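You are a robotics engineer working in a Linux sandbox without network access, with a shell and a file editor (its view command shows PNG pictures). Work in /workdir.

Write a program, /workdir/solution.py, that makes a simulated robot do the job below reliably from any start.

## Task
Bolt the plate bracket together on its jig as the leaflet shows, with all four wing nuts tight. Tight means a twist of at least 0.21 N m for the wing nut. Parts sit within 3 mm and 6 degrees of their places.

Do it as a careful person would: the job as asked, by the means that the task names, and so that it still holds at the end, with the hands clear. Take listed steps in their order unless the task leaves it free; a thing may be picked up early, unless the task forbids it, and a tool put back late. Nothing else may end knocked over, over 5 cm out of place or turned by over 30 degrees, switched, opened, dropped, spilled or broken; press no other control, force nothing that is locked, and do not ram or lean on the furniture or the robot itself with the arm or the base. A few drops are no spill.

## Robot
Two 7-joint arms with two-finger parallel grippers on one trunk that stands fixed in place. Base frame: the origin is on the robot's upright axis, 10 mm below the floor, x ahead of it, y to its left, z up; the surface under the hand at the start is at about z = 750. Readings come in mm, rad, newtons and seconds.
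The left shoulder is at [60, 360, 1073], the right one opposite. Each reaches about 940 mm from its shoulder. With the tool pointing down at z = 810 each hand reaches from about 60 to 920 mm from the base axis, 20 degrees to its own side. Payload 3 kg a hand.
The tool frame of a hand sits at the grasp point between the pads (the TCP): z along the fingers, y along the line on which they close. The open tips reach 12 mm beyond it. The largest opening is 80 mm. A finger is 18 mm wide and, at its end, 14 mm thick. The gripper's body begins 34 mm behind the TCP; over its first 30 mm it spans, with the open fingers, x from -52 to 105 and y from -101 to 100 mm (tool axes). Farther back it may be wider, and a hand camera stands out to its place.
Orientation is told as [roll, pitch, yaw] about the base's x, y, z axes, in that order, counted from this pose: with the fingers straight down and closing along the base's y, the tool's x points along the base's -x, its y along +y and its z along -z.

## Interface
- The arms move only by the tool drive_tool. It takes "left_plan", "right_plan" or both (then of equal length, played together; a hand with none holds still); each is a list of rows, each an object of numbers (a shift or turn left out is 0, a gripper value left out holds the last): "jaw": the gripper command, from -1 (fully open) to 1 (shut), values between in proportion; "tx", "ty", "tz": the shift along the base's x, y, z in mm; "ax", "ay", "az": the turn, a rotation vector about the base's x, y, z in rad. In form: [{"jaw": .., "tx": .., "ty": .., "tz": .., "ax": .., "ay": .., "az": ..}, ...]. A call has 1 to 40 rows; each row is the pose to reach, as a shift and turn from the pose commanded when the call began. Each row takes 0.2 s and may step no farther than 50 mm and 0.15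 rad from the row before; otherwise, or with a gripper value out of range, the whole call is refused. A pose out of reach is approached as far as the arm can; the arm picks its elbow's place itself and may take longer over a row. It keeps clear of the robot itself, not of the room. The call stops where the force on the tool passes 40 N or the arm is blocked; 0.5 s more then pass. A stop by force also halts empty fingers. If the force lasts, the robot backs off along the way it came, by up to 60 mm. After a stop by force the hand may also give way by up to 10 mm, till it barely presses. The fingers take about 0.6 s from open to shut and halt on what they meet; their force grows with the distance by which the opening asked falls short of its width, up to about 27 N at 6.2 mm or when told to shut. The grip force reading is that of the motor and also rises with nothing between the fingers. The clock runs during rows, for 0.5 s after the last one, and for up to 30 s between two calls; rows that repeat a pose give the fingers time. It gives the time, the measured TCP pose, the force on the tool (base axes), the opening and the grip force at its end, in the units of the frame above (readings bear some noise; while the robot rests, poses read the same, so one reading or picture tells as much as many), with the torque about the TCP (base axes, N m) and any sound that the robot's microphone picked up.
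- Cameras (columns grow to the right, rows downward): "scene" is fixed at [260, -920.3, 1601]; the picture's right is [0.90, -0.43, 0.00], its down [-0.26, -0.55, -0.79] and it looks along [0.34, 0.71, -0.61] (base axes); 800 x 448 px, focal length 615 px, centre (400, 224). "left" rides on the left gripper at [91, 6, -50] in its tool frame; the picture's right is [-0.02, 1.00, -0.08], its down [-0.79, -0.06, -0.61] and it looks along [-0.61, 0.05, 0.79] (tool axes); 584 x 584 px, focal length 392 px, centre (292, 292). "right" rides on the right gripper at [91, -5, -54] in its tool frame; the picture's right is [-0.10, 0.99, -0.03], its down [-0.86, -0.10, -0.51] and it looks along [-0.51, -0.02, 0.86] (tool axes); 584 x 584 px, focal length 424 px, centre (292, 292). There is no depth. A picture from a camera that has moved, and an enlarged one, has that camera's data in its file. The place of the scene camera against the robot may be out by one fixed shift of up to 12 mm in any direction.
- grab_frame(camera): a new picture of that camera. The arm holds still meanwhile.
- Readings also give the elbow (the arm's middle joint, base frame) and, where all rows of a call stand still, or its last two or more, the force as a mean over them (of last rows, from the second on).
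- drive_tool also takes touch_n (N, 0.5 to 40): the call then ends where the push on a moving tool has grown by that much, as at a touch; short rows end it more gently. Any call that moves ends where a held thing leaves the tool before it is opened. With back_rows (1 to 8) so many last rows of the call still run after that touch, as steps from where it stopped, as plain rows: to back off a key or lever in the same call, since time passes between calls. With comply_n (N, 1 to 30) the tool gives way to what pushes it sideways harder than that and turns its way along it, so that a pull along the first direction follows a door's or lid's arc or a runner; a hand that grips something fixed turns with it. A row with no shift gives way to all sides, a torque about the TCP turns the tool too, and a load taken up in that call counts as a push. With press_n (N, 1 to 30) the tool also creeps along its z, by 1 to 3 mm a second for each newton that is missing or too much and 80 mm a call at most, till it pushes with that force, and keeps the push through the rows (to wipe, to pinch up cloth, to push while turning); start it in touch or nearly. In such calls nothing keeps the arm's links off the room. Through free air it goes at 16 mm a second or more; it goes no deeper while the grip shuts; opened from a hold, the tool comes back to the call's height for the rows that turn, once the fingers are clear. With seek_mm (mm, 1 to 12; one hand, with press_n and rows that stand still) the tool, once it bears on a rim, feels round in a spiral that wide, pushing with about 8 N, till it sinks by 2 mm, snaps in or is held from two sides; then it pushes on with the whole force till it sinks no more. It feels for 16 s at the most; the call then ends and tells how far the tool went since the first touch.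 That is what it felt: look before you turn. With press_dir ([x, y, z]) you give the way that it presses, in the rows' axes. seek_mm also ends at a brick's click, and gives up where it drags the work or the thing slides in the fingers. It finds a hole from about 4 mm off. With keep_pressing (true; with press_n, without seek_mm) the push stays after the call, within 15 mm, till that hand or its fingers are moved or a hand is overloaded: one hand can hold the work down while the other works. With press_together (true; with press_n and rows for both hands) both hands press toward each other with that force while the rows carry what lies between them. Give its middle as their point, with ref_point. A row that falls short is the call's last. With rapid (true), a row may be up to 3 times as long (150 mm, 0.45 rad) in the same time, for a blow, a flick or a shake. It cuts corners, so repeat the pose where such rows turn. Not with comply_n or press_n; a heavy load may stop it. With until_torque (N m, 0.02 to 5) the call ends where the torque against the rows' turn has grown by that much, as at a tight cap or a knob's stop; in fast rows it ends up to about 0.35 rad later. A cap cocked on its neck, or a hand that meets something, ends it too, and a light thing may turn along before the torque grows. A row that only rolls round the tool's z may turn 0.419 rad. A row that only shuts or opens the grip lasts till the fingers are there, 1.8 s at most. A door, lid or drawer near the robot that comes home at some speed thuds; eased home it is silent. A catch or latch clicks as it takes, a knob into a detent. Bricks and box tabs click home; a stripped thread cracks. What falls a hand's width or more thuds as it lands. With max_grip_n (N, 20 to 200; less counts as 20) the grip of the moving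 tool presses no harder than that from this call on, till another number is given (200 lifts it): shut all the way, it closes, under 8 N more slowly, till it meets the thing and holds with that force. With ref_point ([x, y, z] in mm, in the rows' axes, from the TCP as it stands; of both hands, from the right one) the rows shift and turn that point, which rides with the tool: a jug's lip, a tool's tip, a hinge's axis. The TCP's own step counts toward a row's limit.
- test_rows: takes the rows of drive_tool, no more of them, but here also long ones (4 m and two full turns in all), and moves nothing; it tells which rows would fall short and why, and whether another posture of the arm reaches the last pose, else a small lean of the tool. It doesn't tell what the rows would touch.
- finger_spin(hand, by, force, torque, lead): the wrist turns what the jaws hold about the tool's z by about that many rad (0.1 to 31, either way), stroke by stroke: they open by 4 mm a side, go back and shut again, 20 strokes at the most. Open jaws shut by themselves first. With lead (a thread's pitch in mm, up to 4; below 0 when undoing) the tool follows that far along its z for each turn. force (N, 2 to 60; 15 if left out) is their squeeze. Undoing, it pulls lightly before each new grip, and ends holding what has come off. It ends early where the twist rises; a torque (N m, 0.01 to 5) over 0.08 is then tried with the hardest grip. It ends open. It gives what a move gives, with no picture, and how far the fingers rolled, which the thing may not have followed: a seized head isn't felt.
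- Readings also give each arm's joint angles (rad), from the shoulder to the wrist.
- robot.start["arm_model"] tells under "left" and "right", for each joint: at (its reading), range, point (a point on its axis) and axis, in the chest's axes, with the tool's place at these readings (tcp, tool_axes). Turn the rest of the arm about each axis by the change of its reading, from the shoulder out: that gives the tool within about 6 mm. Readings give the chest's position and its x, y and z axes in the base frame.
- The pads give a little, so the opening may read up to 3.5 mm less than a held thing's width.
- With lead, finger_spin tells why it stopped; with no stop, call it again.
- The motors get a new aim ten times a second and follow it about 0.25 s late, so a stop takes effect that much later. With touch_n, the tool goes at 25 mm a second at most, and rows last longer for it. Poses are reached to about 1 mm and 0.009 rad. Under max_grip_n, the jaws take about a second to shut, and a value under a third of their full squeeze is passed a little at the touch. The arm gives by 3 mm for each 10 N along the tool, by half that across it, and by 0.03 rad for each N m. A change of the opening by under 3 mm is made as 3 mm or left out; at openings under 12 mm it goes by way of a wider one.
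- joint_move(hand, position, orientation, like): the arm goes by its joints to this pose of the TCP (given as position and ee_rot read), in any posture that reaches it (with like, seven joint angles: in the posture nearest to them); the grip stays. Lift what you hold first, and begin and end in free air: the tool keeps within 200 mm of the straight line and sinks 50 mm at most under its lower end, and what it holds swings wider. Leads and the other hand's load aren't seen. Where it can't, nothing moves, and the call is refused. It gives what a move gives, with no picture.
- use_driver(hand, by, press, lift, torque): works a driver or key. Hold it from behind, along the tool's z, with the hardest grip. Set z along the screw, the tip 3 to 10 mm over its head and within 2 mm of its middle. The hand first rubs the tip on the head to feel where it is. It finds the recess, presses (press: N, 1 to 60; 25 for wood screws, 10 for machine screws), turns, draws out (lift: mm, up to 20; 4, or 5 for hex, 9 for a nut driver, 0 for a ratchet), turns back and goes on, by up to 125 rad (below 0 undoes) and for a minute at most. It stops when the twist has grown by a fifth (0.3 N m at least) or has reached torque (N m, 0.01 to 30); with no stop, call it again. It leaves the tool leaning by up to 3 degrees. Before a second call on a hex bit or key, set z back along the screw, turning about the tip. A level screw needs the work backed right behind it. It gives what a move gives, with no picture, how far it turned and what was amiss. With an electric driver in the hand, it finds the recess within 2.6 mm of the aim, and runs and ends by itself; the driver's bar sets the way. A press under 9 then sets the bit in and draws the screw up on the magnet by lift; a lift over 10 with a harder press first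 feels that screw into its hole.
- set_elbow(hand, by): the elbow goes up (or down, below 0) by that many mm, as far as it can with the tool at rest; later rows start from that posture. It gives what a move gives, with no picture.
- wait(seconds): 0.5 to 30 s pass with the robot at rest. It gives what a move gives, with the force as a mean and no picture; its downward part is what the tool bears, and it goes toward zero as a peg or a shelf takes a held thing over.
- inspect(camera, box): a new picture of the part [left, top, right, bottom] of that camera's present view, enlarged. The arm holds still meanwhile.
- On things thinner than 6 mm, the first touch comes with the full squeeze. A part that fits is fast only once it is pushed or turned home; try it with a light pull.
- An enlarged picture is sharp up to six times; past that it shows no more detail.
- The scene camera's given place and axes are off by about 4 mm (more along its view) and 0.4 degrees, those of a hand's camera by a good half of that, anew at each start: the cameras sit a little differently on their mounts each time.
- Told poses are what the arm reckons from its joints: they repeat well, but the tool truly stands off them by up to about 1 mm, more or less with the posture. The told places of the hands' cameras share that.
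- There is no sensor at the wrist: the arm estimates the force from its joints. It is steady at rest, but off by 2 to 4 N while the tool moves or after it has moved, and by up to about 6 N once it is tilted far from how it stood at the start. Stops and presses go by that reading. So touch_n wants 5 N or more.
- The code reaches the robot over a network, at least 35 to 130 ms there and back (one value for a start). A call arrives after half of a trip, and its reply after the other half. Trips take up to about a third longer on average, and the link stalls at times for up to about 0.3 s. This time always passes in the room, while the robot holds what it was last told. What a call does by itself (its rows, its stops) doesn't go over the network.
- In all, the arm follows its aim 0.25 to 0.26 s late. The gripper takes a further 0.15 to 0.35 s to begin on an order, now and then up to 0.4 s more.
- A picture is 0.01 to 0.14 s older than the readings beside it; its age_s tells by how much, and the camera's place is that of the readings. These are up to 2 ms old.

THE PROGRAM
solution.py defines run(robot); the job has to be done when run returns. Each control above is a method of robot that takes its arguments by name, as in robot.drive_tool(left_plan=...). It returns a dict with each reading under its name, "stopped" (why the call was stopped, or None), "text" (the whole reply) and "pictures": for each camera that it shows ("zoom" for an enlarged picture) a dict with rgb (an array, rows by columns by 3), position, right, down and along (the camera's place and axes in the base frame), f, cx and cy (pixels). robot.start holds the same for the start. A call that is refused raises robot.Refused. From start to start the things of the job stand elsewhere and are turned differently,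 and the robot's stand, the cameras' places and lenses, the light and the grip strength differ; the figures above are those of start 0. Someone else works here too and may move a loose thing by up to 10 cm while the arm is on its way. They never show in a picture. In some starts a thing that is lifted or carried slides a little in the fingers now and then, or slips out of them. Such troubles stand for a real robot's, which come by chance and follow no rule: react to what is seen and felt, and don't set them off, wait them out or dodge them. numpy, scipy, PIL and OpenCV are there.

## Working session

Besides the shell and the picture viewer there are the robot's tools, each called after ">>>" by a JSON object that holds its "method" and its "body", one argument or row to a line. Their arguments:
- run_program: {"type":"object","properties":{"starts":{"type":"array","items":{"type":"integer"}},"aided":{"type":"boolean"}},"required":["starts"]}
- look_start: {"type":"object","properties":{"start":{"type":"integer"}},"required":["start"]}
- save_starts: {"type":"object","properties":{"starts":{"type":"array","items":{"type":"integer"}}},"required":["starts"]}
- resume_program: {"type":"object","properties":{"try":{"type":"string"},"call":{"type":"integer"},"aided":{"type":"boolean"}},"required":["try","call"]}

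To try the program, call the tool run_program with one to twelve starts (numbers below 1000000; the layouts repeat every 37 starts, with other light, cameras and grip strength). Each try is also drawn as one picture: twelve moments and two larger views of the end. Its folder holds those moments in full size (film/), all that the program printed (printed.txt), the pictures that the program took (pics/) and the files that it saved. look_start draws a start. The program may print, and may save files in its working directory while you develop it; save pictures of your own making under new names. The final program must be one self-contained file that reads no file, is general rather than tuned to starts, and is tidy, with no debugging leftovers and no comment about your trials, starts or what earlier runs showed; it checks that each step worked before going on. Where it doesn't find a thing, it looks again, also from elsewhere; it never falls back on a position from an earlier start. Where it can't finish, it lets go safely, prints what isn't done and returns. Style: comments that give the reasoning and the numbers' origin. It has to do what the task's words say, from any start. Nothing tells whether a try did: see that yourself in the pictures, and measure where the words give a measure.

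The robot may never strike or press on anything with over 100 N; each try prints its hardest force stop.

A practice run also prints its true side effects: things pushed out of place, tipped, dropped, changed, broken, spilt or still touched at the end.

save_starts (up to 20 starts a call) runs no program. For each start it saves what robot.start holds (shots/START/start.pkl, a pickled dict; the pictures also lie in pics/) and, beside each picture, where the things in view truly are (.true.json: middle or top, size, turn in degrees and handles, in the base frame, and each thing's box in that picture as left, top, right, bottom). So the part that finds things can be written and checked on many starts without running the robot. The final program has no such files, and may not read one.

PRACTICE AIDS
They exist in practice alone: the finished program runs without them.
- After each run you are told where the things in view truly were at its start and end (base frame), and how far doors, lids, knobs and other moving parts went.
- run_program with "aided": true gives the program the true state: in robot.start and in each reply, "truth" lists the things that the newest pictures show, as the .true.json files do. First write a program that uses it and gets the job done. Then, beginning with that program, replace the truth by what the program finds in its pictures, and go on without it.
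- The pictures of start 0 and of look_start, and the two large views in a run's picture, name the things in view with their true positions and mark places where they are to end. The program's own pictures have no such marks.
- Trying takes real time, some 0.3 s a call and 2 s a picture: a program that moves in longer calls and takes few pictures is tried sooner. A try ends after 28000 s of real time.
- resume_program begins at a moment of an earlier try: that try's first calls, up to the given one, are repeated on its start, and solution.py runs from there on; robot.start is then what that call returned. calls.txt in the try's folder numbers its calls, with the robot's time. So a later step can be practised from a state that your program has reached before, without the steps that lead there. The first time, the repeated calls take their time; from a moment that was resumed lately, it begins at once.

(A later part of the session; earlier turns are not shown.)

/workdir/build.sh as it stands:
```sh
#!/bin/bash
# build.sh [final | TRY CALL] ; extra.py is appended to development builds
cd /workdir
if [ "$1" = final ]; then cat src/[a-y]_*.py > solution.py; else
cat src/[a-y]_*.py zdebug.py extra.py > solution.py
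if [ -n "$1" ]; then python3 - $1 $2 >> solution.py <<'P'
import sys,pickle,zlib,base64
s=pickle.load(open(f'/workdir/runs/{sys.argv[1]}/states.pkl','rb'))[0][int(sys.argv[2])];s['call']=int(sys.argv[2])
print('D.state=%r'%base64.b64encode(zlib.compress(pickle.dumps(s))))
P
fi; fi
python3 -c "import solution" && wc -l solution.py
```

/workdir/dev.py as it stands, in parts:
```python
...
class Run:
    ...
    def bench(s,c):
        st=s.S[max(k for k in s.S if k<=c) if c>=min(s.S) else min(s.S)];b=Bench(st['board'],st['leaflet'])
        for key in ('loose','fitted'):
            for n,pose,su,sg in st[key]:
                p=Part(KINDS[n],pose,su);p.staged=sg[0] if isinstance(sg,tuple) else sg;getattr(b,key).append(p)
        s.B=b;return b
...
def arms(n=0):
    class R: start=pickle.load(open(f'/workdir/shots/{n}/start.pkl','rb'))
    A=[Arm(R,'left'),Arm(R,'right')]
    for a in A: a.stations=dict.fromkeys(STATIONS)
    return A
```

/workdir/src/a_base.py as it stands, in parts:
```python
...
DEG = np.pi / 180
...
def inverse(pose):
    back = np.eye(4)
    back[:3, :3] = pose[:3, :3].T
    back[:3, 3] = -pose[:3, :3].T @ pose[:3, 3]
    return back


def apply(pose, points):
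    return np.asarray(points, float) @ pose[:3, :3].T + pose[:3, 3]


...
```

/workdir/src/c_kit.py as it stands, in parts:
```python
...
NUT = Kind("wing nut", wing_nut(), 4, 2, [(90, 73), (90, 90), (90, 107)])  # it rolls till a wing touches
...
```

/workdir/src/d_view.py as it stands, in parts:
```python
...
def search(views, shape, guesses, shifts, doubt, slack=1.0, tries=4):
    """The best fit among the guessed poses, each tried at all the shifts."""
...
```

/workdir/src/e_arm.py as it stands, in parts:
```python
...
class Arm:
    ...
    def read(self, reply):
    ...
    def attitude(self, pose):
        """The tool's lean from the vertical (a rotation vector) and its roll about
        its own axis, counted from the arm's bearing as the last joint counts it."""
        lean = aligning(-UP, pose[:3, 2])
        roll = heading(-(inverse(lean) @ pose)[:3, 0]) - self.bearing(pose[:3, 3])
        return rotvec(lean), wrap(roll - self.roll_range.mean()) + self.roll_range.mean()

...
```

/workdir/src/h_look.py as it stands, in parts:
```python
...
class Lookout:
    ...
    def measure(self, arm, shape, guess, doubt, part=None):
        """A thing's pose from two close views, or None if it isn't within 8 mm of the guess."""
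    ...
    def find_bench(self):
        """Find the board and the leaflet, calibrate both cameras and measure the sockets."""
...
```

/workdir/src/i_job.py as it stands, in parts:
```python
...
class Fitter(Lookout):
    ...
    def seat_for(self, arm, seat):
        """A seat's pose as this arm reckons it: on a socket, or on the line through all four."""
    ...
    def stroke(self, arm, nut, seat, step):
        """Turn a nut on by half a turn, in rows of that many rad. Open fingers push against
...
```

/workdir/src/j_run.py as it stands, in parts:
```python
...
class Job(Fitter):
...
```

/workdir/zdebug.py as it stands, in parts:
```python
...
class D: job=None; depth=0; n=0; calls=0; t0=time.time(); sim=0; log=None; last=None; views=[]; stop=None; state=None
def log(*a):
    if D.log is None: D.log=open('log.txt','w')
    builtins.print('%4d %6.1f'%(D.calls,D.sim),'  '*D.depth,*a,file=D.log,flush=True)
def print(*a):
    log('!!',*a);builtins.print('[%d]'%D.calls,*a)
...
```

```bash
cd /workdir; R=runs/023_start19; cut -c1-230 $R/log.txt | sed 's/np.float64//g' | awk '$1>=850&&$1<=900' | grep -v "settle_at\|until_torque" | head -50; echo; cut -c1-230 $R/log.txt | sed 's/np.float64//g' | grep -v settle_at | awk '/tighten/{f=1} f' | head -60
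```

```text
 852 1416.0    stroke -> False seen ['[ 0.14 29.41 53.57] t0.3 y44.3'] [0.91] now [-0.01 29.63 52.59] t0.0 y-135.8 (0.2s)
 859 1426.9    stroke -> False seen ['[ 0.01 29.09 52.98] t0.6 y51.6'] [0.88] now [-0.01 29.63 52.09] t0.0 y-128.4 (0.2s)
 859 1426.9  fit -> ['[ 0.01 29.09 52.98] t0.6 y51.6'] [0.88] (1.6s)
 859 1426.9  choose wing nut [30.  50.2]
 863 1432.9  measure -> left [ 0.08 29.19 52.24] t0.4 y-121.0 [0.85] (0.6s)
 863 1432.9  note_fitted -> wing nut 18 real 819 (0.0s)
 863 1432.9  choose wing nut [90.  50.2]
 863 1432.9    move -> shift wing nut at [-218.9   -25.41    6.29] t87.4 y93.7 cost 4.45 grip 0.00 L [-210.71  -25.4    12.65] lean0 roll-63 (0.6s)
 863 1432.9    move -> shift wing nut at [-218.97   45.8     6.51] t87.4 y95.4 cost 4.50 grip 0.10 L [-210.78   45.8    12.87] lean0 roll-72 (0.6s)
 867 1442.1  measure -> left None [0.27] (1.1s)
 867 1442.1  !! Trying again: no wing nut is where one was seen.
 868 1443.4  choose wing nut [90.  50.2]
 868 1443.4    move -> shift wing nut at [-218.97   45.8     6.51] t87.4 y95.4 cost 4.50 grip 0.10 L [-210.78   45.8    12.87] lean0 roll-72 (0.6s)
 872 1450.5  measure -> left None [0.42] (0.8s)
 872 1450.5  !! Trying again: no wing nut is where one was seen.
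 873 1452.0  survey 
 876 1454.4    identify -> [-212.76   43.05    7.82] None [0.54] (2.3s)
 877 1454.4    identify -> [-211.4    -1.11    7.84] None [0.43] (1.7s)
 878 1454.4    identify -> [-212.45   13.74    7.83] None [0.39] (1.7s)
 879 1454.4    identify -> [-216.38   28.41    7.82] None [0.41] (2.3s)
 880 1454.4    identify -> [-212.62  -15.47    7.84] None [0.42] (2.3s)
 881 1454.4    identify -> [-211.11  -33.62    7.85] None [0.57] (3.0s)
 884 1470.6    identify -> [-209.48  -49.69    7.86] None [0.3] (0.5s)
 895 1490.0    identify -> [-183.37 -336.8     7.98] wing nut [-184.26 -340.87    0.5 ] t1.0 y80.7 [0.77] (0.5s)
 895 1490.0  survey -> [] (15.5s)
 895 1490.0  choose wing nut [90.  50.2]
 895 1490.0    move -> fit wing nut at [-184.26 -340.87    0.11] t1.0 y80.7 cost 0.03 grip 0.00 L [-184.27 -340.66   16.91] lean0 roll42 (0.1s)
 898 1501.2    . joint_move {'hand': 'left', 'position': [440.0, 576.0, 1015.9306400061121], 'orientation': [-5.551115123125783e-17, -2.220446049250313e-16, 0.5168759705867059], 'like': [0.2, -0.1, 0.1, 2.2, 0, 1, 0.3]} F [0.2, 2.

 968 1618.2  tighten wing nut [0. 0.]
 974 1635.2      . drive_tool {'until_torque': 0.3} F [0.1, 3.5, -0.2] T [-0.41, -0.01, -0.09] w 14.0 at [  0.02 -30.11  74.38] 
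 976 1637.5    stroke -> False seen ['[ -0.18 -30.84  52.59] t0.2 y47.8'] [0.93] now [ -0.37 -30.54  51.8 ] t0.0 y-132.1 (0.2s)
 981 1651.7      . drive_tool {'until_torque': 0.3} F [-0.1, 0.3, 0.7] T [-0.15, -0.04, -0.16] w 14.0 at [ -0.18 -30.61  73.58] 
 983 1654.0    stroke -> False seen ['[ -0.1  -30.64  52.16] t0.6 y55.3'] [0.88] now [ -0.37 -30.54  51.3 ] t0.0 y-124.8 (0.2s)
 988 1669.0      . drive_tool {'until_torque': 0.3} F [-0.2, 3.1, 0.2] T [-0.41, -0.06, -0.04] w 14.0 at [ -0.18 -30.52  72.98] 
 990 1671.3    stroke -> False seen ['[ -0.22 -30.61  51.69] t0.5 y62.2'] [0.88] now [ -0.37 -30.54  50.8 ] t0.0 y-117.8 (0.2s)
 995 1685.5      . drive_tool {'until_torque': 0.3} F [1.7, 3.8, -0.2] T [-0.27, 0.24, 0.07] w 10.8 at [ -0.28 -30.02  73.08] ['stopped in row 34 (left hand): the torque grew by the amount asked; the commanded pose is now the meas
 996 1687.0      . drive_tool {'until_torque': 0.3} F [1.9, 0.5, -0.9] T [-0.02, 0.26, 0.1] w 13.0 at [ -0.08 -30.01  73.28] ['stopped in row 5 (left hand): the torque grew by the amount asked; the commanded pose is now the measur
 997 1689.0      . drive_tool {'until_torque': 0.3} F [-0.7, 0.5, -0.5] T [-0.2, -0.15, 0.2] w 13.7 at [ -0.18 -29.91  73.48] 
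1001 1694.3    stroke -> False seen ['[ -0.18 -30.58  50.95] t0.6 y72.3'] [0.83] now [ -0.37 -30.54  50.28] t0.0 y-114.0 (0.2s)
1006 1700.8      . drive_tool {'until_torque': 0.3} F [-0.2, 1.5, -1.5] T [-0.11, -0.08, 0.16] w 14.8 at [ -0.08 -30.41  72.68] ['stopped in row 9 (left hand): the torque grew by the amount asked; the commanded pose is now the mea
1008 1702.7      . drive_tool {} F [0.1, 1.5, -0.2] T [-0.04, -0.02, -0.16] w 9.7 at [  0.02 -29.81  72.38] ['stopped in row 2 (left hand): the held thing left the tool; the commanded pose is now the measured one']
1009 1703.8    stroke -> True seen ['[ -0.25 -30.7   50.54] t0.6 y50.1'] [0.9] now [ -0.37 -30.54  50.25] t0.0 y38.1 (0.2s)
1009 1703.8  tighten wing nut [0. 0.]
1015 1723.6      . drive_tool {'until_torque': 0.3} F [0.9, 2.2, 0.4] T [-0.32, 0.03, -0.21] w 14.4 at [ 0.36 29.49 74.06] 
1017 1725.9    stroke -> False seen ['[ 0.01 29.08 52.67] t0.2 y60.2'] [0.91] now [ 0.08 29.19 51.74] t0.0 y-119.8 (0.2s)
1022 1745.4      . drive_tool {'until_torque': 0.3} F [0.4, 0.7, 0.1] T [-0.18, 0.05, -0.13] w 14.4 at [-0.04 29.59 73.66] 
1024 1747.8    stroke -> False seen ['[ 0.28 29.52 52.07] t0.4 y68.5'] [0.89] now [ 0.08 29.18 51.24] t0.0 y-111.4 (0.2s)
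1029 1762.5      . drive_tool {'until_torque': 0.3} F [0.2, 1.6, -1.7] T [-0.1, 0.09, -0.17] w 14.4 at [-0.04 29.59 73.26] 
1031 1764.8    stroke -> False seen ['[ 0.34 29.65 51.27] t0.5 y80.0'] [0.84] now [ 0.08 29.18 50.74] t0.0 y-100.1 (0.2s)
1036 1773.7      . drive_tool {'until_torque': 0.3} F [0.7, 2.4, 0.3] T [-0.26, 0.05, -0.13] w 14.4 at [-0.04 29.49 72.56] 
1038 1776.1    stroke -> False seen ['[-0.07 29.65 51.12] t0.4 y89.6'] [0.94] now [ 0.08 29.18 50.53] t0.0 y15.6 (0.2s)
1043 1789.8      . drive_tool {'until_torque': 0.3} F [-0.4, 2.2, -1.0] T [-0.45, 0.02, 0.18] w 14.4 at [ 0.36 30.09 72.56] ['stopped in row 33 (left hand): the torque grew by the amount asked; the commanded pose is now the measur
1044 1790.4      . drive_tool {} F [0.3, 1.4, 0.6] T [-0.21, 0.08, -0.04] w 14.0 at [ 0.36 29.99 72.36] ['stopped in row 1 (left hand): the held thing left the tool; the commanded pose is now the measured one']
1045 1792.0      . drive_tool {'until_torque': 0.3} F [-0.8, 1.2, -0.1] T [-0.22, -0.03, 0.32] w 14.4 at [ 0.76 29.99 72.76] ['stopped in row 6 (left hand): the torque grew by the amount asked; the commanded pose is now the measur
1047 1793.9      . drive_tool {} F [0.0, 1.1, -1.3] T [-0.09, 0.08, -0.01] w 13.0 at [ 0.76 30.29 72.26] ['stopped in row 2 (left hand): the held thing left the tool; the commanded pose is now the measured one']
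1048 1795.1    stroke -> True seen ['[ 0.09 29.57 50.83] t0.3 y23.2'] [0.87] now [ 0.08 29.18 50.08] t0.0 y-141.7 (0.2s)
1048 1795.1  tighten wing nut [0. 0.]
1054 1814.4      . drive_tool {'until_torque': 0.3} F [0.0, 2.5, -0.7] T [-0.17, 0.01, -0.15] w 13.7 at [ -0.42 -90.52  74.4 ] 
1056 1816.7    stroke -> False seen ['[ -0.27 -90.83  52.74] t0.4 y45.6'] [0.89] now [ -0.13 -90.5   51.93] t0.0 y-134.2 (0.2s)
1061 1832.9      . drive_tool {'until_torque': 0.3} F [0.6, 1.8, -0.6] T [-0.18, -0.02, -0.19] w 13.7 at [ -0.32 -90.32  73.6 ] 
1063 1835.2    stroke -> False seen ['[ -0.48 -90.7   52.22] t0.5 y53.2'] [0.86] now [ -0.13 -90.5   51.43] t0.0 y-126.4 (0.2s)
1068 1849.3      . drive_tool {'until_torque': 0.3} F [0.7, 0.9, 0.4] T [-0.16, 0.05, -0.15] w 14.0 at [ -0.32 -90.42  73.2 ] 
1070 1851.7    stroke -> False seen ['[ -0.43 -90.86  51.69] t0.4 y61.1'] [0.9] now [ -0.13 -90.5   50.93] t0.0 y-118.9 (0.2s)
1075 1860.0      . drive_tool {'until_torque': 0.3} F [0.7, 1.9, 0.2] T [-0.26, 0.2, -0.13] w 14.0 at [ -0.22 -90.62  73.4 ] 
1077 1862.4    stroke -> False seen ['[ -0.19 -90.16  51.17] t0.3 y68.4'] [0.9] now [ -0.13 -90.5   50.75] t0.0 y5.2 (0.2s)
1082 1875.5      . drive_tool {'until_torque': 0.3} F [0.1, 1.3, -0.5] T [-0.1, 0.0, -0.08] w 12.2 at [ -0.22 -90.32  72.6 ] ['stopped in row 29 (left hand): the torque grew by the amount asked; the commanded pose is now the measu
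1083 1876.6      . drive_tool {'until_torque': 0.3} F [0.5, 2.3, -1.7] T [-0.12, 0.14, -0.09] w 12.2 at [ -0.22 -90.22  72.6 ] ['stopped in row 3 (left hand): the torque grew by the amount asked; the commanded pose is now the meas
1084 1877.6      . drive_tool {'until_torque': 0.3} F [-0.2, 0.5, 0.9] T [-0.09, -0.18, -0.05] w 12.2 at [  0.08 -90.02  72.6 ] ['stopped in row 3 (left hand): the torque grew by the amount asked; the commanded pose is now the mea
1085 1878.7      . drive_tool {'until_torque': 0.3} F [1.3, 0.7, -0.3] T [-0.14, 0.16, 0.1] w 12.6 at [  0.07 -89.92  72.6 ] ['stopped in row 3 (left hand): the torque grew by the amount asked; the commanded pose is now the measur
1086 1881.0      . drive_tool {'until_torque': 0.3} F [0.6, 1.5, -0.6] T [-0.28, 0.18, -0.26] w 14.0 at [  0.38 -90.41  72.7 ] ['stopped in row 6 (left hand): the torque grew by the amount asked; the commanded pose is now the meas
1087 1882.6      . drive_tool {'until_torque': 0.3} F [1.7, 0.9, -0.5] T [-0.16, 0.25, 0.08] w 14.0 at [  0.98 -90.21  73.5 ] ['stopped in row 5 (left hand): the torque grew by the amount asked; the commanded pose is now the measu
1089 1884.9    stroke -> False seen ['[ -0.95 -90.5   51.08] t0.2 y10.4'] [0.91] now [ -0.12 -90.5   50.26] t0.0 y-167.3 (0.2s)
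1094 1892.9      . drive_tool {'until_torque': 0.3} F [0.5, 0.3, -0.3] T [-0.09, 0.21, 0.2] w 15.8 at [ -0.52 -90.82  72.2 ] ['stopped in row 9 (left hand): the torque grew by the amount asked; the commanded pose is now the measur
1096 1894.8      . drive_tool {} F [0.9, 1.4, -0.4] T [-0.18, 0.04, -0.19] w 11.2 at [ -0.52 -90.52  72.  ] ['stopped in row 2 (left hand): the held thing left the tool; the commanded pose is now the measured one']
1097 1896.0    stroke -> True seen ['[ -0.34 -90.77  50.6 ] t0.3 y3.0'] [0.93] now [ -0.12 -90.5   50.24] t0.0 y-5.6 (0.2s)
1097 1896.0  tighten wing nut [0. 0.]
1103 1912.1      . drive_tool {'until_torque': 0.3} F [0.4, 0.2, -1.2] T [-0.08, 0.17, -0.06] w 14.4 at [-0.1  89.39 74.34] 
1105 1914.4    stroke -> False seen ['[-0.03 89.34 52.62] t0.4 y75.1'] [0.91] now [ 0.23 89.55 51.9 ] t0.0 y-104.9 (0.2s)
1110 1928.5      . drive_tool {'until_torque': 0.3} F [0.2, 1.4, -1.6] T [-0.14, 0.06, -0.17] w 14.4 at [ 0.   89.39 73.94] 
1112 1930.9    stroke -> False seen ['[ 0.1  89.23 52.15] t0.4 y81.7'] [0.91] now [ 0.23 89.55 51.4 ] t0.0 y-98.4 (0.2s)
1117 1939.4      . drive_tool {'until_torque': 0.3} F [1.6, 0.8, -0.1] T [-0.07, 0.15, -0.01] w 14.4 at [ 0.1  89.69 73.54] 
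1119 1941.7    stroke -> False seen ['[-0.   89.63 51.68] t0.5 y88.1'] [0.9] now [ 0.23 89.55 51.22] t0.0 y21.3 (0.2s)
1124 1956.3      . drive_tool {'until_torque': 0.3} F [0.6, 1.7, -0.6] T [-0.28, 0.07, -0.12] w 14.4 at [ 0.2  89.69 73.44] 
1126 1958.6    stroke -> False seen ['[-0.16 89.24 51.46] t0.6 y26.5'] [0.91] now [ 0.23 89.55 50.72] t0.0 y-153.4 (0.2s)
1131 1971.3      . drive_tool {'until_torque': 0.3} F [0.7, 2.3, 1.5] T [-0.21, 0.15, -0.17] w 21.6 at [ 0.2  89.69 72.54] ['stopped in row 29 (left hand): the torque grew by the amount asked; the commanded pose is now the measure
1132 1972.6      . drive_tool {'until_torque': 0.3} F [0.9, 2.3, 0.4] T [-0.28, 0.21, 0.05] w 13.3 at [ 0.3  89.89 72.84] ['stopped in row 4 (left hand): the torque grew by the amount asked; the commanded pose is now the measured 
1133 1973.9      . drive_tool {'until_torque': 0.3} F [1.0, 1.8, -2.2] T [-0.2, 0.23, 0.17] w 13.3 at [ 0.2  89.69 72.84] ['stopped in row 3 (left hand): the torque grew by the amount asked; the commanded pose is now the measured 
1135 1977.2      . drive_tool {'until_torque': 0.3} F [0.8, -0.7, -0.5] T [-0.05, 0.21, 0.16] w 14.4 at [ 0.2  89.49 73.14] ['stopped in row 6 (left hand): the torque grew by the amount asked; the commanded pose is now the measure
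```

View /workdir/runs/023_start19/film.png

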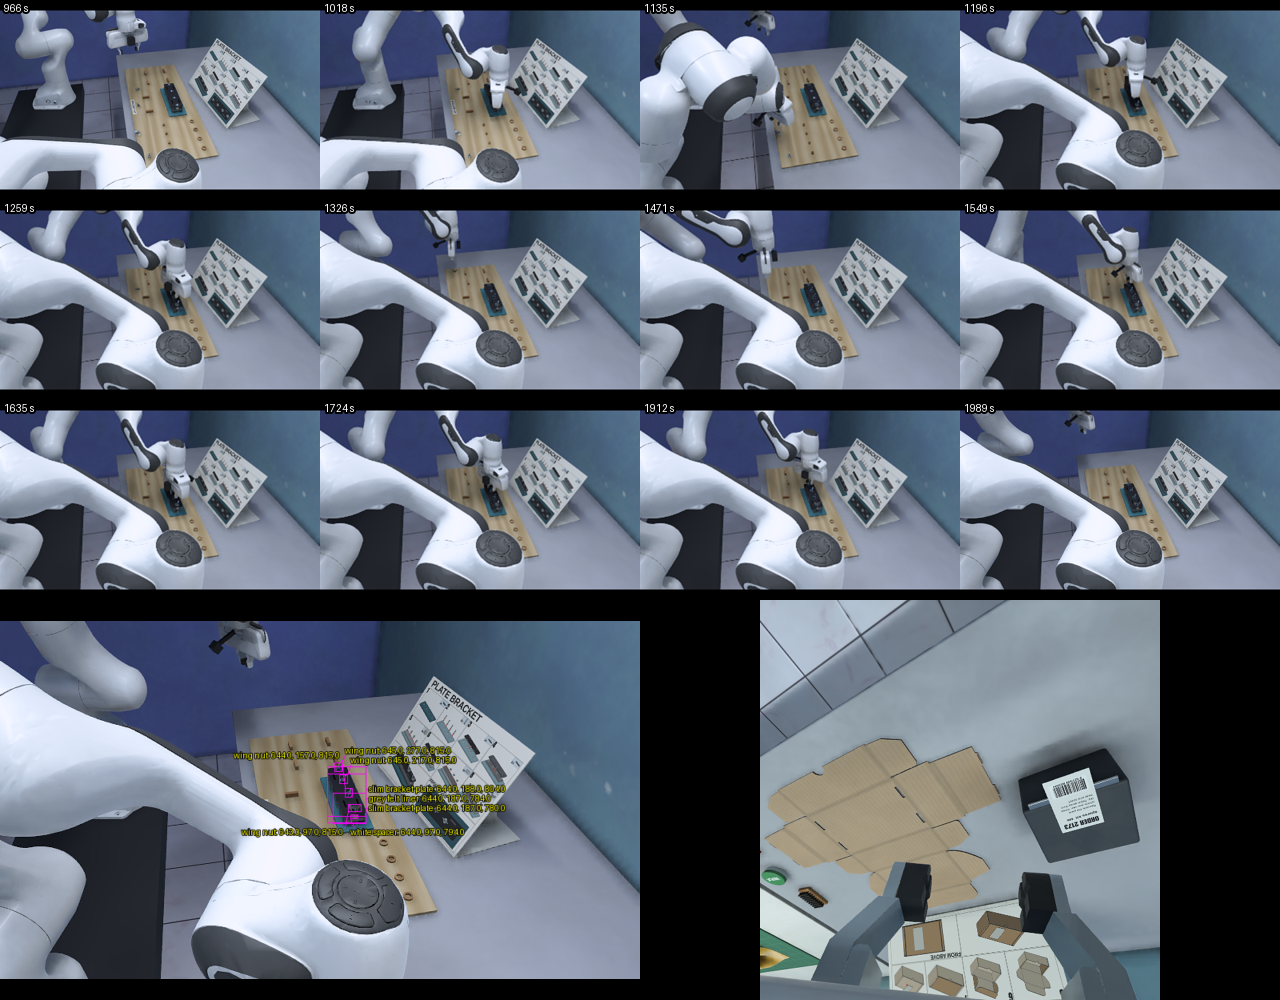

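```bash
cd /workdir && R=runs/023_start19; awk '($1>=993&&$1<=1009)||($1>=1041&&$1<=1048)||($1>=1080&&$1<=1097)||($1>=1129&&$1<=1140)' $R/trace.txt | sed -E 's/step \[[^]]*\] //; s/ q \[.*\]//; s/ +/ /g'
```

```text
993 1675.7 l at [ 0.1 -30.3 82.1] r91 err [-0.3 0. 0.2] [0.1 0.2 0.1] F [0.2 1.7 0.1] -0.14 w 13.7 
994 1677.1 l at [ -0.6 -29.9 73.3] r91 err [ 0.4 -0.4 -0.5] [0.1 0.2 0.1] F [2.4 3.1 0.2] -0.1 w 13.7 
995 1685.5 l at [ -0.3 -30. 73.1] r-88 err [ 0.1 -0.3 -0.3] [ -0.1 0.3 -33.6] F [ 1.7 3.8 -0.2] 0.07 w 10.8 STOP
996 1687.0 l at [ -0.1 -30. 73.3] r-105 err [-0.2 0. -0.2] [ 0.2 0.1 -16.1] F [ 1.9 0.5 -0.9] 0.1 w 13.0 STOP
997 1689.0 l at [ -0.2 -29.9 73.5] r-121 err [ 0.1 -0.1 -0.2] [ 0.1 0.1 -0.1] F [-0.7 0.5 -0.5] 0.2 w 13.7 
998 1690.2 l at [ -0.1 -29.8 73.6] r-124 err [ 0. -0.2 -0.3] [ 0.1 0.1 -0. ] F [ 0.8 1.5 -0.9] 0.12 w 14.0 
999 1691.9 l at [ 0. -29.8 72.7] r-127 err [-0.1 -0.2 0.6] [0. 0.1 0.2] F [ 2.3 0.6 -1. ] -0.13 w 14.4 
1000 1693.1 l at [ -0.2 -30.4 73.6] r-107 err [ 0.1 0.4 -0.3] [0. 0. 0.4] F [-0.1 2.3 -0.5] -0.23 w 14.4 
1001 1694.3 l at [ -0.2 -30.6 83.1] r-107 err [0.1 0.6 0.2] [0. 0. 0.4] F [ 1.2 0.8 -0.2] -0.23 w 14.4 
1002 1695.4 l at [ 0. -30.4 83.1] r-96 err [-0.1 0.4 0.2] [-0. 0. 0.5] F [ 0.1 2.2 -0.3] -0.18 w 14.4 
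1004 1697.0 l at [ 0.1 -30.4 81.8] r-112 err [-0.3 0.1 0.4] [-0.2 -0. 0.5] F [ 1.1 2. -1.1] -0.2 w 14.4 
1005 1698.4 l at [ -0.6 -30.5 72.5] r-112 err [0.4 0.2 0.2] [-0.2 -0. 0.5] F [ 1.3 3.5 -1. ] -0.06 w 14.4 
1006 1700.8 l at [ -0.1 -30.4 72.7] r-153 err [-0.1 0.1 0. ] [ -0. -0. -30.6] F [-0.2 1.5 -1.5] 0.16 w 14.8 STOP
1007 1701.9 l at [ 0. -30.4 72.8] r-155 err [-0.1 0. -0.1] [ 0.1 0. -0.5] F [0.3 1.8 0. ] 0.48 w 14.8 
1008 1702.7 l at [ 0. -29.8 72.4] r-136 err [-0.1 -0.6 0.3] [ 0.2 -0.1 0.1] F [ 0.1 1.5 -0.2] -0.16 w 9.7 STOP
1009 1703.8 l at [ 0.2 -29.9 82.5] r-136 err [-0.2 0.1 -0.1] [-0. 0.1 0.1] F [1.1 1.7 0.2] -0.25 w 14.0 
1041 1780.3 l at [ 0.3 29.5 82.6] r36 err [-0.3 0.2 -0.5] [ 0.2 -0. 0.1] F [0.4 1.6 0.9] -0.11 w 14.0 
1042 1781.7 l at [-0. 29.5 72.5] r36 err [0. 0.2 0.1] [ 0.2 -0. 0.1] F [-0.8 1.8 -0.3] 0.03 w 14.0 
1043 1789.8 l at [ 0.4 30.1 72.6] r-134 err [-0.4 -0.4 -0. ] [ -0.2 0.3 -41.7] F [-0.4 2.2 -1. ] 0.18 w 14.4 STOP
1044 1790.4 l at [ 0.4 30. 72.4] r-137 err [0. 0.1 0.2] [ 0. 0. -0.4] F [0.3 1.4 0.6] -0.04 w 14.0 STOP
1045 1792.0 l at [ 0.8 30. 72.8] r-157 err [-0.4 0. -0.4] [ 0.3 0.3 -18.2] F [-0.8 1.2 -0.1] 0.32 w 14.4 STOP
1046 1793.2 l at [ 0.9 30. 72.8] r-160 err [-0.1 0. 0. ] [0. 0. 0.1] F [-0.4 1.7 0. ] 0.42 w 14.4 
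1047 1793.9 l at [ 0.8 30.3 72.3] r-141 err [ 0. -0.3 0.5] [-0. -0.2 0.4] F [ 0. 1.1 -1.3] -0.01 w 13.0 STOP
1048 1795.1 l at [ 0.7 30.1 82.6] r-141 err [ 0.1 0.2 -0.3] [-0. 0.1 0.1] F [ 0.3 3.1 -0.9] -0.21 w 13.7 
1080 1866.5 l at [ 0.1 -90.3 82.7] r34 err [-0.4 -0. -0.4] [-0.1 -0.1 -0.1] F [-0.5 3.4 -0.4] -0.13 w 13.7 
1081 1867.9 l at [ -0.2 -90. 73. ] r34 err [-0.1 -0.3 -0.2] [-0.1 -0.1 -0.1] F [ 0.6 1.1 -0.9] -0.1 w 13.7 
1082 1875.5 l at [ -0.2 -90.3 72.6] r-118 err [-0.1 -0. 0.2] [ 0.1 0.2 -59.4] F [ 0.1 1.3 -0.5] -0.08 w 12.2 STOP
1083 1876.6 l at [ -0.2 -90.2 72.6] r-125 err [ 0. -0.1 0. ] [ 0.2 0.1 -52.6] F [ 0.5 2.3 -1.7] -0.09 w 12.2 STOP
1084 1877.6 l at [ 0.1 -90. 72.6] r-130 err [-0.3 -0.2 0. ] [ 0.2 0. -47.7] F [-0.2 0.5 0.9] -0.05 w 12.2 STOP
1085 1878.7 l at [ 0.1 -89.9 72.6] r-135 err [ 0. -0.1 0. ] [ 0.2 -0. -42.9] F [ 1.3 0.7 -0.3] 0.1 w 12.6 STOP
1086 1881.0 l at [ 0.4 -90.4 72.7] r-159 err [-0.3 0.5 -0.1] [ 0.2 -0.1 -18.9] F [ 0.6 1.5 -0.6] -0.26 w 14.0 STOP
1087 1882.6 l at [ 1. -90.2 73.5] r-176 err [-0.6 -0.2 -0.8] [ 0.1 0.1 -2.4] F [ 1.7 0.9 -0.5] 0.08 w 14.0 STOP
1088 1883.8 l at [ 1. -90.2 73.4] r-156 err [0. 0. 0.1] [ 0. -0.1 0.6] F [-0.2 3.6 -0.4] -0.14 w 14.4 
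1089 1884.9 l at [ 0.7 -90.4 83.1] r-156 err [0.3 0.2 0.4] [ 0. -0.1 0.7] F [1.6 0.6 0.8] -0.18 w 14.4 
1090 1887.7 l at [ 0.9 -90.1 83. ] r36 err [ 0.1 -0.1 0.5] [-0. 0. 0.5] F [0.2 1.4 0.1] -0.07 w 14.4 
1092 1889.3 l at [ -0.3 -90.2 81.4] r26 err [ 0. -0.1 0.7] [0.2 0. 0.4] F [ 0.6 1.6 -2. ] -0.21 w 14.4 
1093 1890.7 l at [ -0.3 -90.4 72.5] r26 err [0. 0.1 0.1] [0.2 0. 0.4] F [-1. -0.3 0.1] -0.05 w 14.4 
1094 1892.9 l at [ -0.5 -90.8 72.2] r-11 err [0.2 0.5 0.4] [ 0.1 -0.1 -171.9] F [ 0.5 0.3 -0.3] 0.2 w 15.8 STOP
1095 1894.1 l at [ -0.5 -90.8 72.2] r-14 err [0. 0. 0.] [-0.1 -0.1 -0.5] F [-0.8 2.2 -1.2] 0.47 w 15.8 
1096 1894.8 l at [ -0.5 -90.5 72. ] r5 err [ 0. -0.3 0.2] [ 0. -0.1 0.4] F [ 0.9 1.4 -0.4] -0.19 w 11.2 STOP
1097 1896.0 l at [ -0.4 -90.8 82.3] r5 err [-0.1 0.3 -0.3] [ 0. -0. 0.1] F [0.4 1.2 0.1] -0.34 w 14.0 
1129 1962.8 l at [ 0.1 90.2 81.6] r39 err [-0. -0.5 0.6] [-0.1 0.1 0.3] F [-0.3 0. 0.2] -0.18 w 14.0 
1130 1964.2 l at [-0.1 89.5 72.8] r39 err [ 0.2 0.2 -0.1] [-0.1 0.1 0.3] F [1.6 0.8 0.6] 0.03 w 14.0 
1131 1971.3 l at [ 0.2 89.7 72.5] r-114 err [-0.1 0. 0.2] [ -0.1 0.1 -58. ] F [0.7 2.3 1.5] -0.17 w 21.6 STOP
1132 1972.6 l at [ 0.3 89.9 72.8] r-125 err [-0.1 -0.2 -0.3] [ 0. 0.2 -47.4] F [0.9 2.3 0.4] 0.05 w 13.3 STOP
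1133 1973.9 l at [ 0.2 89.7 72.8] r-133 err [0.1 0.2 0. ] [ 0.2 0. -39.1] F [ 1. 1.8 -2.2] 0.17 w 13.3 STOP
1134 1975.6 l at [ 0.4 89.7 73.1] r-136 err [-0.2 0. -0.3] [-0.1 0.1 0.1] F [ 0.7 1.4 -0.9] -0.17 w 13.7 
1135 1977.2 l at [ 0.2 89.5 73.1] r-156 err [ 0. 0.2 -0.3] [ 0.1 0.1 -16.2] F [ 0.8 -0.7 -0.5] 0.16 w 14.4 STOP
1136 1978.4 l at [ 0.2 89.5 73.3] r-160 err [ 0. 0. -0.2] [ 0. -0.1 0.7] F [ 0.3 0. -0.9] -0.05 w 14.4 
1137 1979.5 l at [ 1. 90.1 73.4] r-165 err [-0.8 -0.6 -0.3] [ 0.2 0. -7. ] F [ 0.5 -0.3 -0.3] 0.33 w 14.8 STOP
1138 1980.7 l at [ 1.1 90.1 73.4] r-168 err [-0.1 0. 0. ] [ 0. -0. 0.] F [ 0.9 1.6 -1. ] 0.48 w 14.8 
1139 1981.5 l at [ 1.3 90. 73.2] r-149 err [-0.3 0.1 0.2] [ 0.1 -0.1 0.7] F [-0.4 0.6 -0.1] -0.21 w 10.1 STOP
1140 1982.7 l at [ 1.1 90.1 83.1] r-149 err [ 0.2 -0.1 0.1] [0. 0. 0.] F [-1.3 1.3 -0.6] -0.22 w 14.0 
```

```bash
cd /workdir && grep -ci "crack\|sound\|thud" runs/023_start19/log.txt; cat > extra.py <<'E'
_spin=Arm.spin
class X: limit=0.95; hit=False; slow=False; step=4
def xspin(arm,angle,sink=0.0,step=0.4,opening=None,**o):
    if 'until_torque' not in o or not X.slow: return _spin(arm,angle,sink,step,opening,**o)
    end=arm.attitude(arm.aim)[1]-angle
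    while arm.attitude(arm.aim)[1]>end+0.02:
        s=_spin(arm,X.step*DEG);T=[arm.torque[2]];W=[arm.width]
        for k in range(2):
            arm.read(arm.robot.r.wait(seconds=0.5));D.calls+=1;T.append(arm.torque[2]);W.append(arm.width)
        log('RAMP r%.0f'%(arm.attitude(arm.pose)[1]/DEG),np.array(T),np.array(W),apply(inverse(D.job.bench.board),arm.pose[:3,3]).round(1),'STOP' if s else '')
        if np.mean(T)+0.12>X.limit or min(W)>19: X.hit=True;return
Arm.spin=xspin
Fitter.wrench=staticmethod(lambda arm:X.hit)
def work(j):
    j.find_bench();arm=j.arms[0]
    nuts={p.seat[1,3]:p for p in j.bench.fitted if p.kind is NUT}
    for y,fast,limit,step in ((-30,3,0.45,6),(30,3,0.45,8),(-30,0,0.95,3)):
        nut=nuts[y];X.hit=False;X.slow=False;X.limit=limit;X.step=step
        for k in range(fast): j.stroke(arm,nut,j.seat_for(arm,nut.seat),0.4)
        X.slow=True
        for k in range(3):
            if j.stroke(arm,nut,j.seat_for(arm,nut.seat),0.4): break
    j.measure(arm,NUT.shape,nut.pose,(2,2,2,.1,.1,.6),nut)
Job.work=work
E
./build.sh 023_start19 968
```

```text
0
1829 solution.py
```

>>> {"method": "resume_program", "body": {
  "try": "023_start19",
  "call": 968
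}}

```text
start 19: the program ran to its end; ended at 2193 s after 473 calls; force stops 0; side effects: none; picture: runs/024_start19/film.png
truly, at the start (base frame, mm): slim bracket plate middle [507.0, 191.0, 772.0], turned 90.0 degrees; grey felt liner middle [603.0, 386.0, 773.0], turned 174.0 degrees; slim bracket plate middle [605.0, 498.0, 772.0], turned -165.0 degrees; long bolt middle [432.0, 56.0, 776.0], turned -131.0 degrees; white spacer middle [683.0, -124.0, 764.0], turned 27.0 degrees; wide washer middle [558.0, 18.0, 767.0], turned -105.0 degrees; long bolt middle [592.0, -128.0, 776.0], turned -161.0 degrees; white spacer middle [654.0, -155.0, 764.0], turned -158.0 degrees; wide washer middle [558.0, -40.0, 767.0], turned 101.0 degrees; long bolt middle [598.0, 47.0, 776.0], turned 32.0 degrees; white spacer middle [615.0, -38.0, 764.0], turned -145.0 degrees; wide washer middle [556.0, -98.0, 767.0], turned 92.0 degrees; long bolt middle [699.0, 46.0, 776.0], turned 18.0 degrees; white spacer middle [603.0, -162.0, 764.0], turned 101.0 degrees; wide washer middle [556.0, -156.0, 767.0], turned 87.0 degrees; wing nut middle [477.0, 336.0, 763.0], turned -130.0 degrees
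truly, at the end (base frame, mm): slim bracket plate middle [645.0, 187.0, 780.0], turned 89.0 degrees; grey felt liner middle [644.0, 187.0, 784.0], turned 89.0 degrees; slim bracket plate middle [644.0, 188.0, 804.0], turned 89.0 degrees; long bolt middle [645.0, 217.0, 794.0], turned -166.0 degrees; wide washer middle [646.0, 277.0, 806.0], turned -78.0 degrees; long bolt middle [644.0, 157.0, 794.0], turned -167.0 degrees; wide washer middle [645.0, 217.0, 806.0], turned 118.0 degrees; white spacer middle [643.0, 97.0, 794.0], turned -136.0 degrees; wide washer middle [642.0, 98.0, 806.0], turned 103.0 degrees; long bolt middle [647.0, 277.0, 794.0], turned -32.0 degrees; wide washer middle [644.0, 157.0, 806.0], turned 118.0 degrees; wing nut middle [645.0, 217.0, 815.0], turned -141.0 degrees; wing nut middle [644.0, 157.0, 815.0], turned 119.0 degrees; wing nut middle [646.0, 277.0, 817.0], turned -106.0 degrees; wing nut middle [642.0, 97.0, 817.0], turned -134.0 degrees; label middle [583.0, -527.0, 823.0], turned -91.0 degrees
[1441] fitted 19 real 3406
```

```bash
cd /workdir; python3 - <<'E'
import re,numpy as np
out=[];allT=[]
for l in open('runs/024_start19/log.txt'):
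    if 'RAMP' in l:
        m=re.search(r'RAMP r(-?\d+) \[(.*?)\] \[(.*?)\] \[(.*?)\] ?(STOP)?',l);T=np.array(m[2].split(),float);W=np.array(m[3].split(),float);allT.append(T)
        out.append('%s:%.2f/%.1f%s'%(m[1],T.mean(),W[-1],'S' if m[5] else ''))
    elif 'stroke' in l or 'measure' in l or 'sound' in l or 'crack' in l:
        print(' '.join(out));out=[];print(l[:150].strip())
allT=np.array(allT);print(allT.std(1,ddof=1).mean(),np.mean(allT-allT.mean(1,keepdims=True),0))
E
```

```text
978 1632.2  stroke -> False seen ['[ -0.03 -30.61  52.62] t0.4 y50.1'] [0.89] now [ -0.37 -30.54  51.8 ] t0.0 y-130.1 (0.3s)

985 1643.1  stroke -> False seen ['[  0.08 -30.78  52.13] t0.6 y52.0'] [0.88] now [ -0.37 -30.54  51.3 ] t0.0 y-128.1 (0.2s)

993 1656.8  stroke -> False seen ['[ -0.07 -30.59  51.6 ] t0.3 y59.1'] [0.88] now [ -0.37 -30.54  50.8 ] t0.0 y-120.8 (0.3s)
79:-0.14/14.0 73:-0.12/14.0 67:-0.14/14.0 61:-0.08/14.0 55:-0.12/14.0 49:-0.05/14.0 43:-0.09/14.0 37:-0.19/14.0 31:-0.16/14.0 25:-0.11/14.0 19:-0.08/14.0 13:-0.04/14.0 7:-0.11/14.0 1:-0.21/14.0 -5:-0.04/14.0 -11:-0.08/14.0 -17:0.07/14.0 -23:-0.12/14.0 -29:-0.18/14.4 -35:-0.07/14.4 -41:-0.21/14.4 -47:-0.08/14.8 -53:-0.06/15.1 -59:-0.09/14.8 -65:-0.05/14.8 -71:-0.06/15.1 -77:-0.16/13.7 -83:-0.13/13.7 -89:-0.16/13.7 -95:0.04/12.6 -101:0.22/13.0 -106:0.17/13.0 -113:0.09/13.0 -118:0.15/13.0 -124:0.22/13.7 -131:0.24/13.7
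1107 1787.8  stroke -> False seen ['[  0.04 -30.66  51.14] t0.4 y66.3'] [0.86] now [ -0.37 -30.54  50.29] t0.0 y-117.3 (0.7s)
76:-0.11/13.7 70:-0.11/13.7 64:-0.14/13.7 58:-0.10/13.7 52:-0.10/13.7 46:0.25/14.0 40:-0.01/14.0 34:-0.10/14.0 27:0.08/14.0 22:-0.17/14.0 16:-0.06/14.0 10:0.28/14.8 4:0.25/15.1 -2:0.49/15.1
1155 1843.3    . drive_tool {} F [1.7, 0.2, 0.6] T [-0.14, 0.23, -0.16] w 10.4 at [ -0.79 -29.62  73.58] ['stopped in row 2 (left hand): the held thin

1156 1844.5  stroke -> True seen ['[ -0.11 -30.51  50.61] t0.4 y62.9'] [0.85] now [ -0.37 -30.54  50.15] t0.0 y11.8 (0.4s)

1164 1857.2  stroke -> False seen ['[ 0.02 29.15 52.67] t0.2 y60.8'] [0.88] now [ 0.08 29.19 51.74] t0.0 y-119.1 (0.2s)

1171 1869.3  stroke -> False seen ['[ 0.2  29.57 51.82] t0.3 y60.1'] [0.91] now [ 0.08 29.18 51.24] t0.0 y-120.0 (0.2s)

1179 1881.9  stroke -> False seen ['[ 0.06 29.21 51.59] t0.3 y67.4'] [0.88] now [ 0.08 29.18 50.74] t0.0 y-112.5 (0.2s)
80:-0.06/13.7 72:-0.06/13.7 64:-0.19/13.7 56:-0.04/13.7 48:-0.13/14.0 40:-0.11/14.0 32:-0.06/14.0 24:-0.12/14.0 16:-0.10/14.0 8:-0.18/14.0 -0:-0.12/14.0 -8:-0.10/14.0 -16:-0.10/14.0 -24:-0.19/14.0 -32:-0.16/14.0 -40:-0.05/14.0 -48:-0.09/14.0 -56:-0.14/14.4 -64:-0.14/14.4
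1241 1951.6    . drive_tool {} F [-0.5, 1.6, -0.1] T [-0.25, -0.05, 0.0] w 11.2 at [-0.04 29.69 72.96] ['stopped in row 3 (left hand): the held thing
-72:-0.12/14.4S -80:-0.09/14.8 -88:-0.09/14.4 -96:-0.21/14.4 -104:0.08/13.3 -112:0.20/13.7 -120:0.11/13.7 -128:0.16/14.0
1266 1981.4  stroke -> False seen ['[ 0.12 29.41 50.96] t0.3 y74.4'] [0.9] now [ 0.08 29.18 50.23] t0.0 y-108.8 (0.6s)
79:-0.17/14.0 71:-0.12/14.0 63:-0.17/14.0 55:-0.08/14.0 47:0.22/13.7 39:-0.08/13.7 31:-0.12/13.7 24:0.22/15.5 16:0.39/15.1
1298 2018.7    . drive_tool {} F [-0.6, 2.1, 0.6] T [-0.16, -0.07, -0.13] w 9.7 at [ 0.56 30.29 72.16] ['stopped in row 2 (left hand): the held thing

1299 2019.9  stroke -> True seen ['[ 0.25 29.48 50.71] t0.3 y73.9'] [0.88] now [ 0.08 29.18 50.12] t0.0 y34.8 (0.3s)
33:-0.03/13.7 30:-0.07/13.7 27:-0.02/13.7 24:-0.08/13.7 21:-0.15/13.7 18:-0.21/13.7 15:-0.15/13.7 12:-0.06/13.7 9:-0.20/13.7 6:-0.12/13.7 3:-0.17/14.4 0:-0.26/14.4 -3:0.05/14.4 -4:0.61/11.2 -9:-0.17/14.0 -11:0.10/13.0 -14:0.36/13.7 -17:0.67/12.6 -20:0.63/11.5 -24:0.13/14.4 -27:-0.14/14.4 -29:0.24/13.3 -32:0.41/12.6 -34:0.65/11.5 -39:0.42/14.0 -41:0.68/11.5 -44:0.62/10.8 -47:0.29/13.3 -50:0.41/14.0 -53:0.42/14.8 -56:0.53/15.1 -59:0.51/15.8 -62:0.43/16.2 -65:0.49/16.9 -68:0.50/17.3 -71:0.51/17.6 -74:0.60/17.6 -77:0.69/17.6 -80:0.68/17.6 -83:0.45/17.3 -86:0.69/18.0 -88:0.75/19.1 -91:0.85/19.8
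1434 2175.8    . drive_tool {} F [1.7, 2.3, 0.2] T [-0.29, 0.16, -0.08] w 13.3 at [ -0.18 -31.02  72.38] ['stopped in row 3 (left hand): the held thin

1435 2176.9  stroke -> True seen ['[ -0.25 -30.4   50.47] t0.5 y17.3'] [0.91] now [ -0.37 -30.54  49.88] t0.0 y-77.9 (0.8s)

1439 2182.8  measure -> left [ -0.67 -30.41  50.66] t0.3 y-60.6 [0.81] (0.6s)
0.04882526187523578 [ 0.0374677  -0.00803618 -0.02943152]
```

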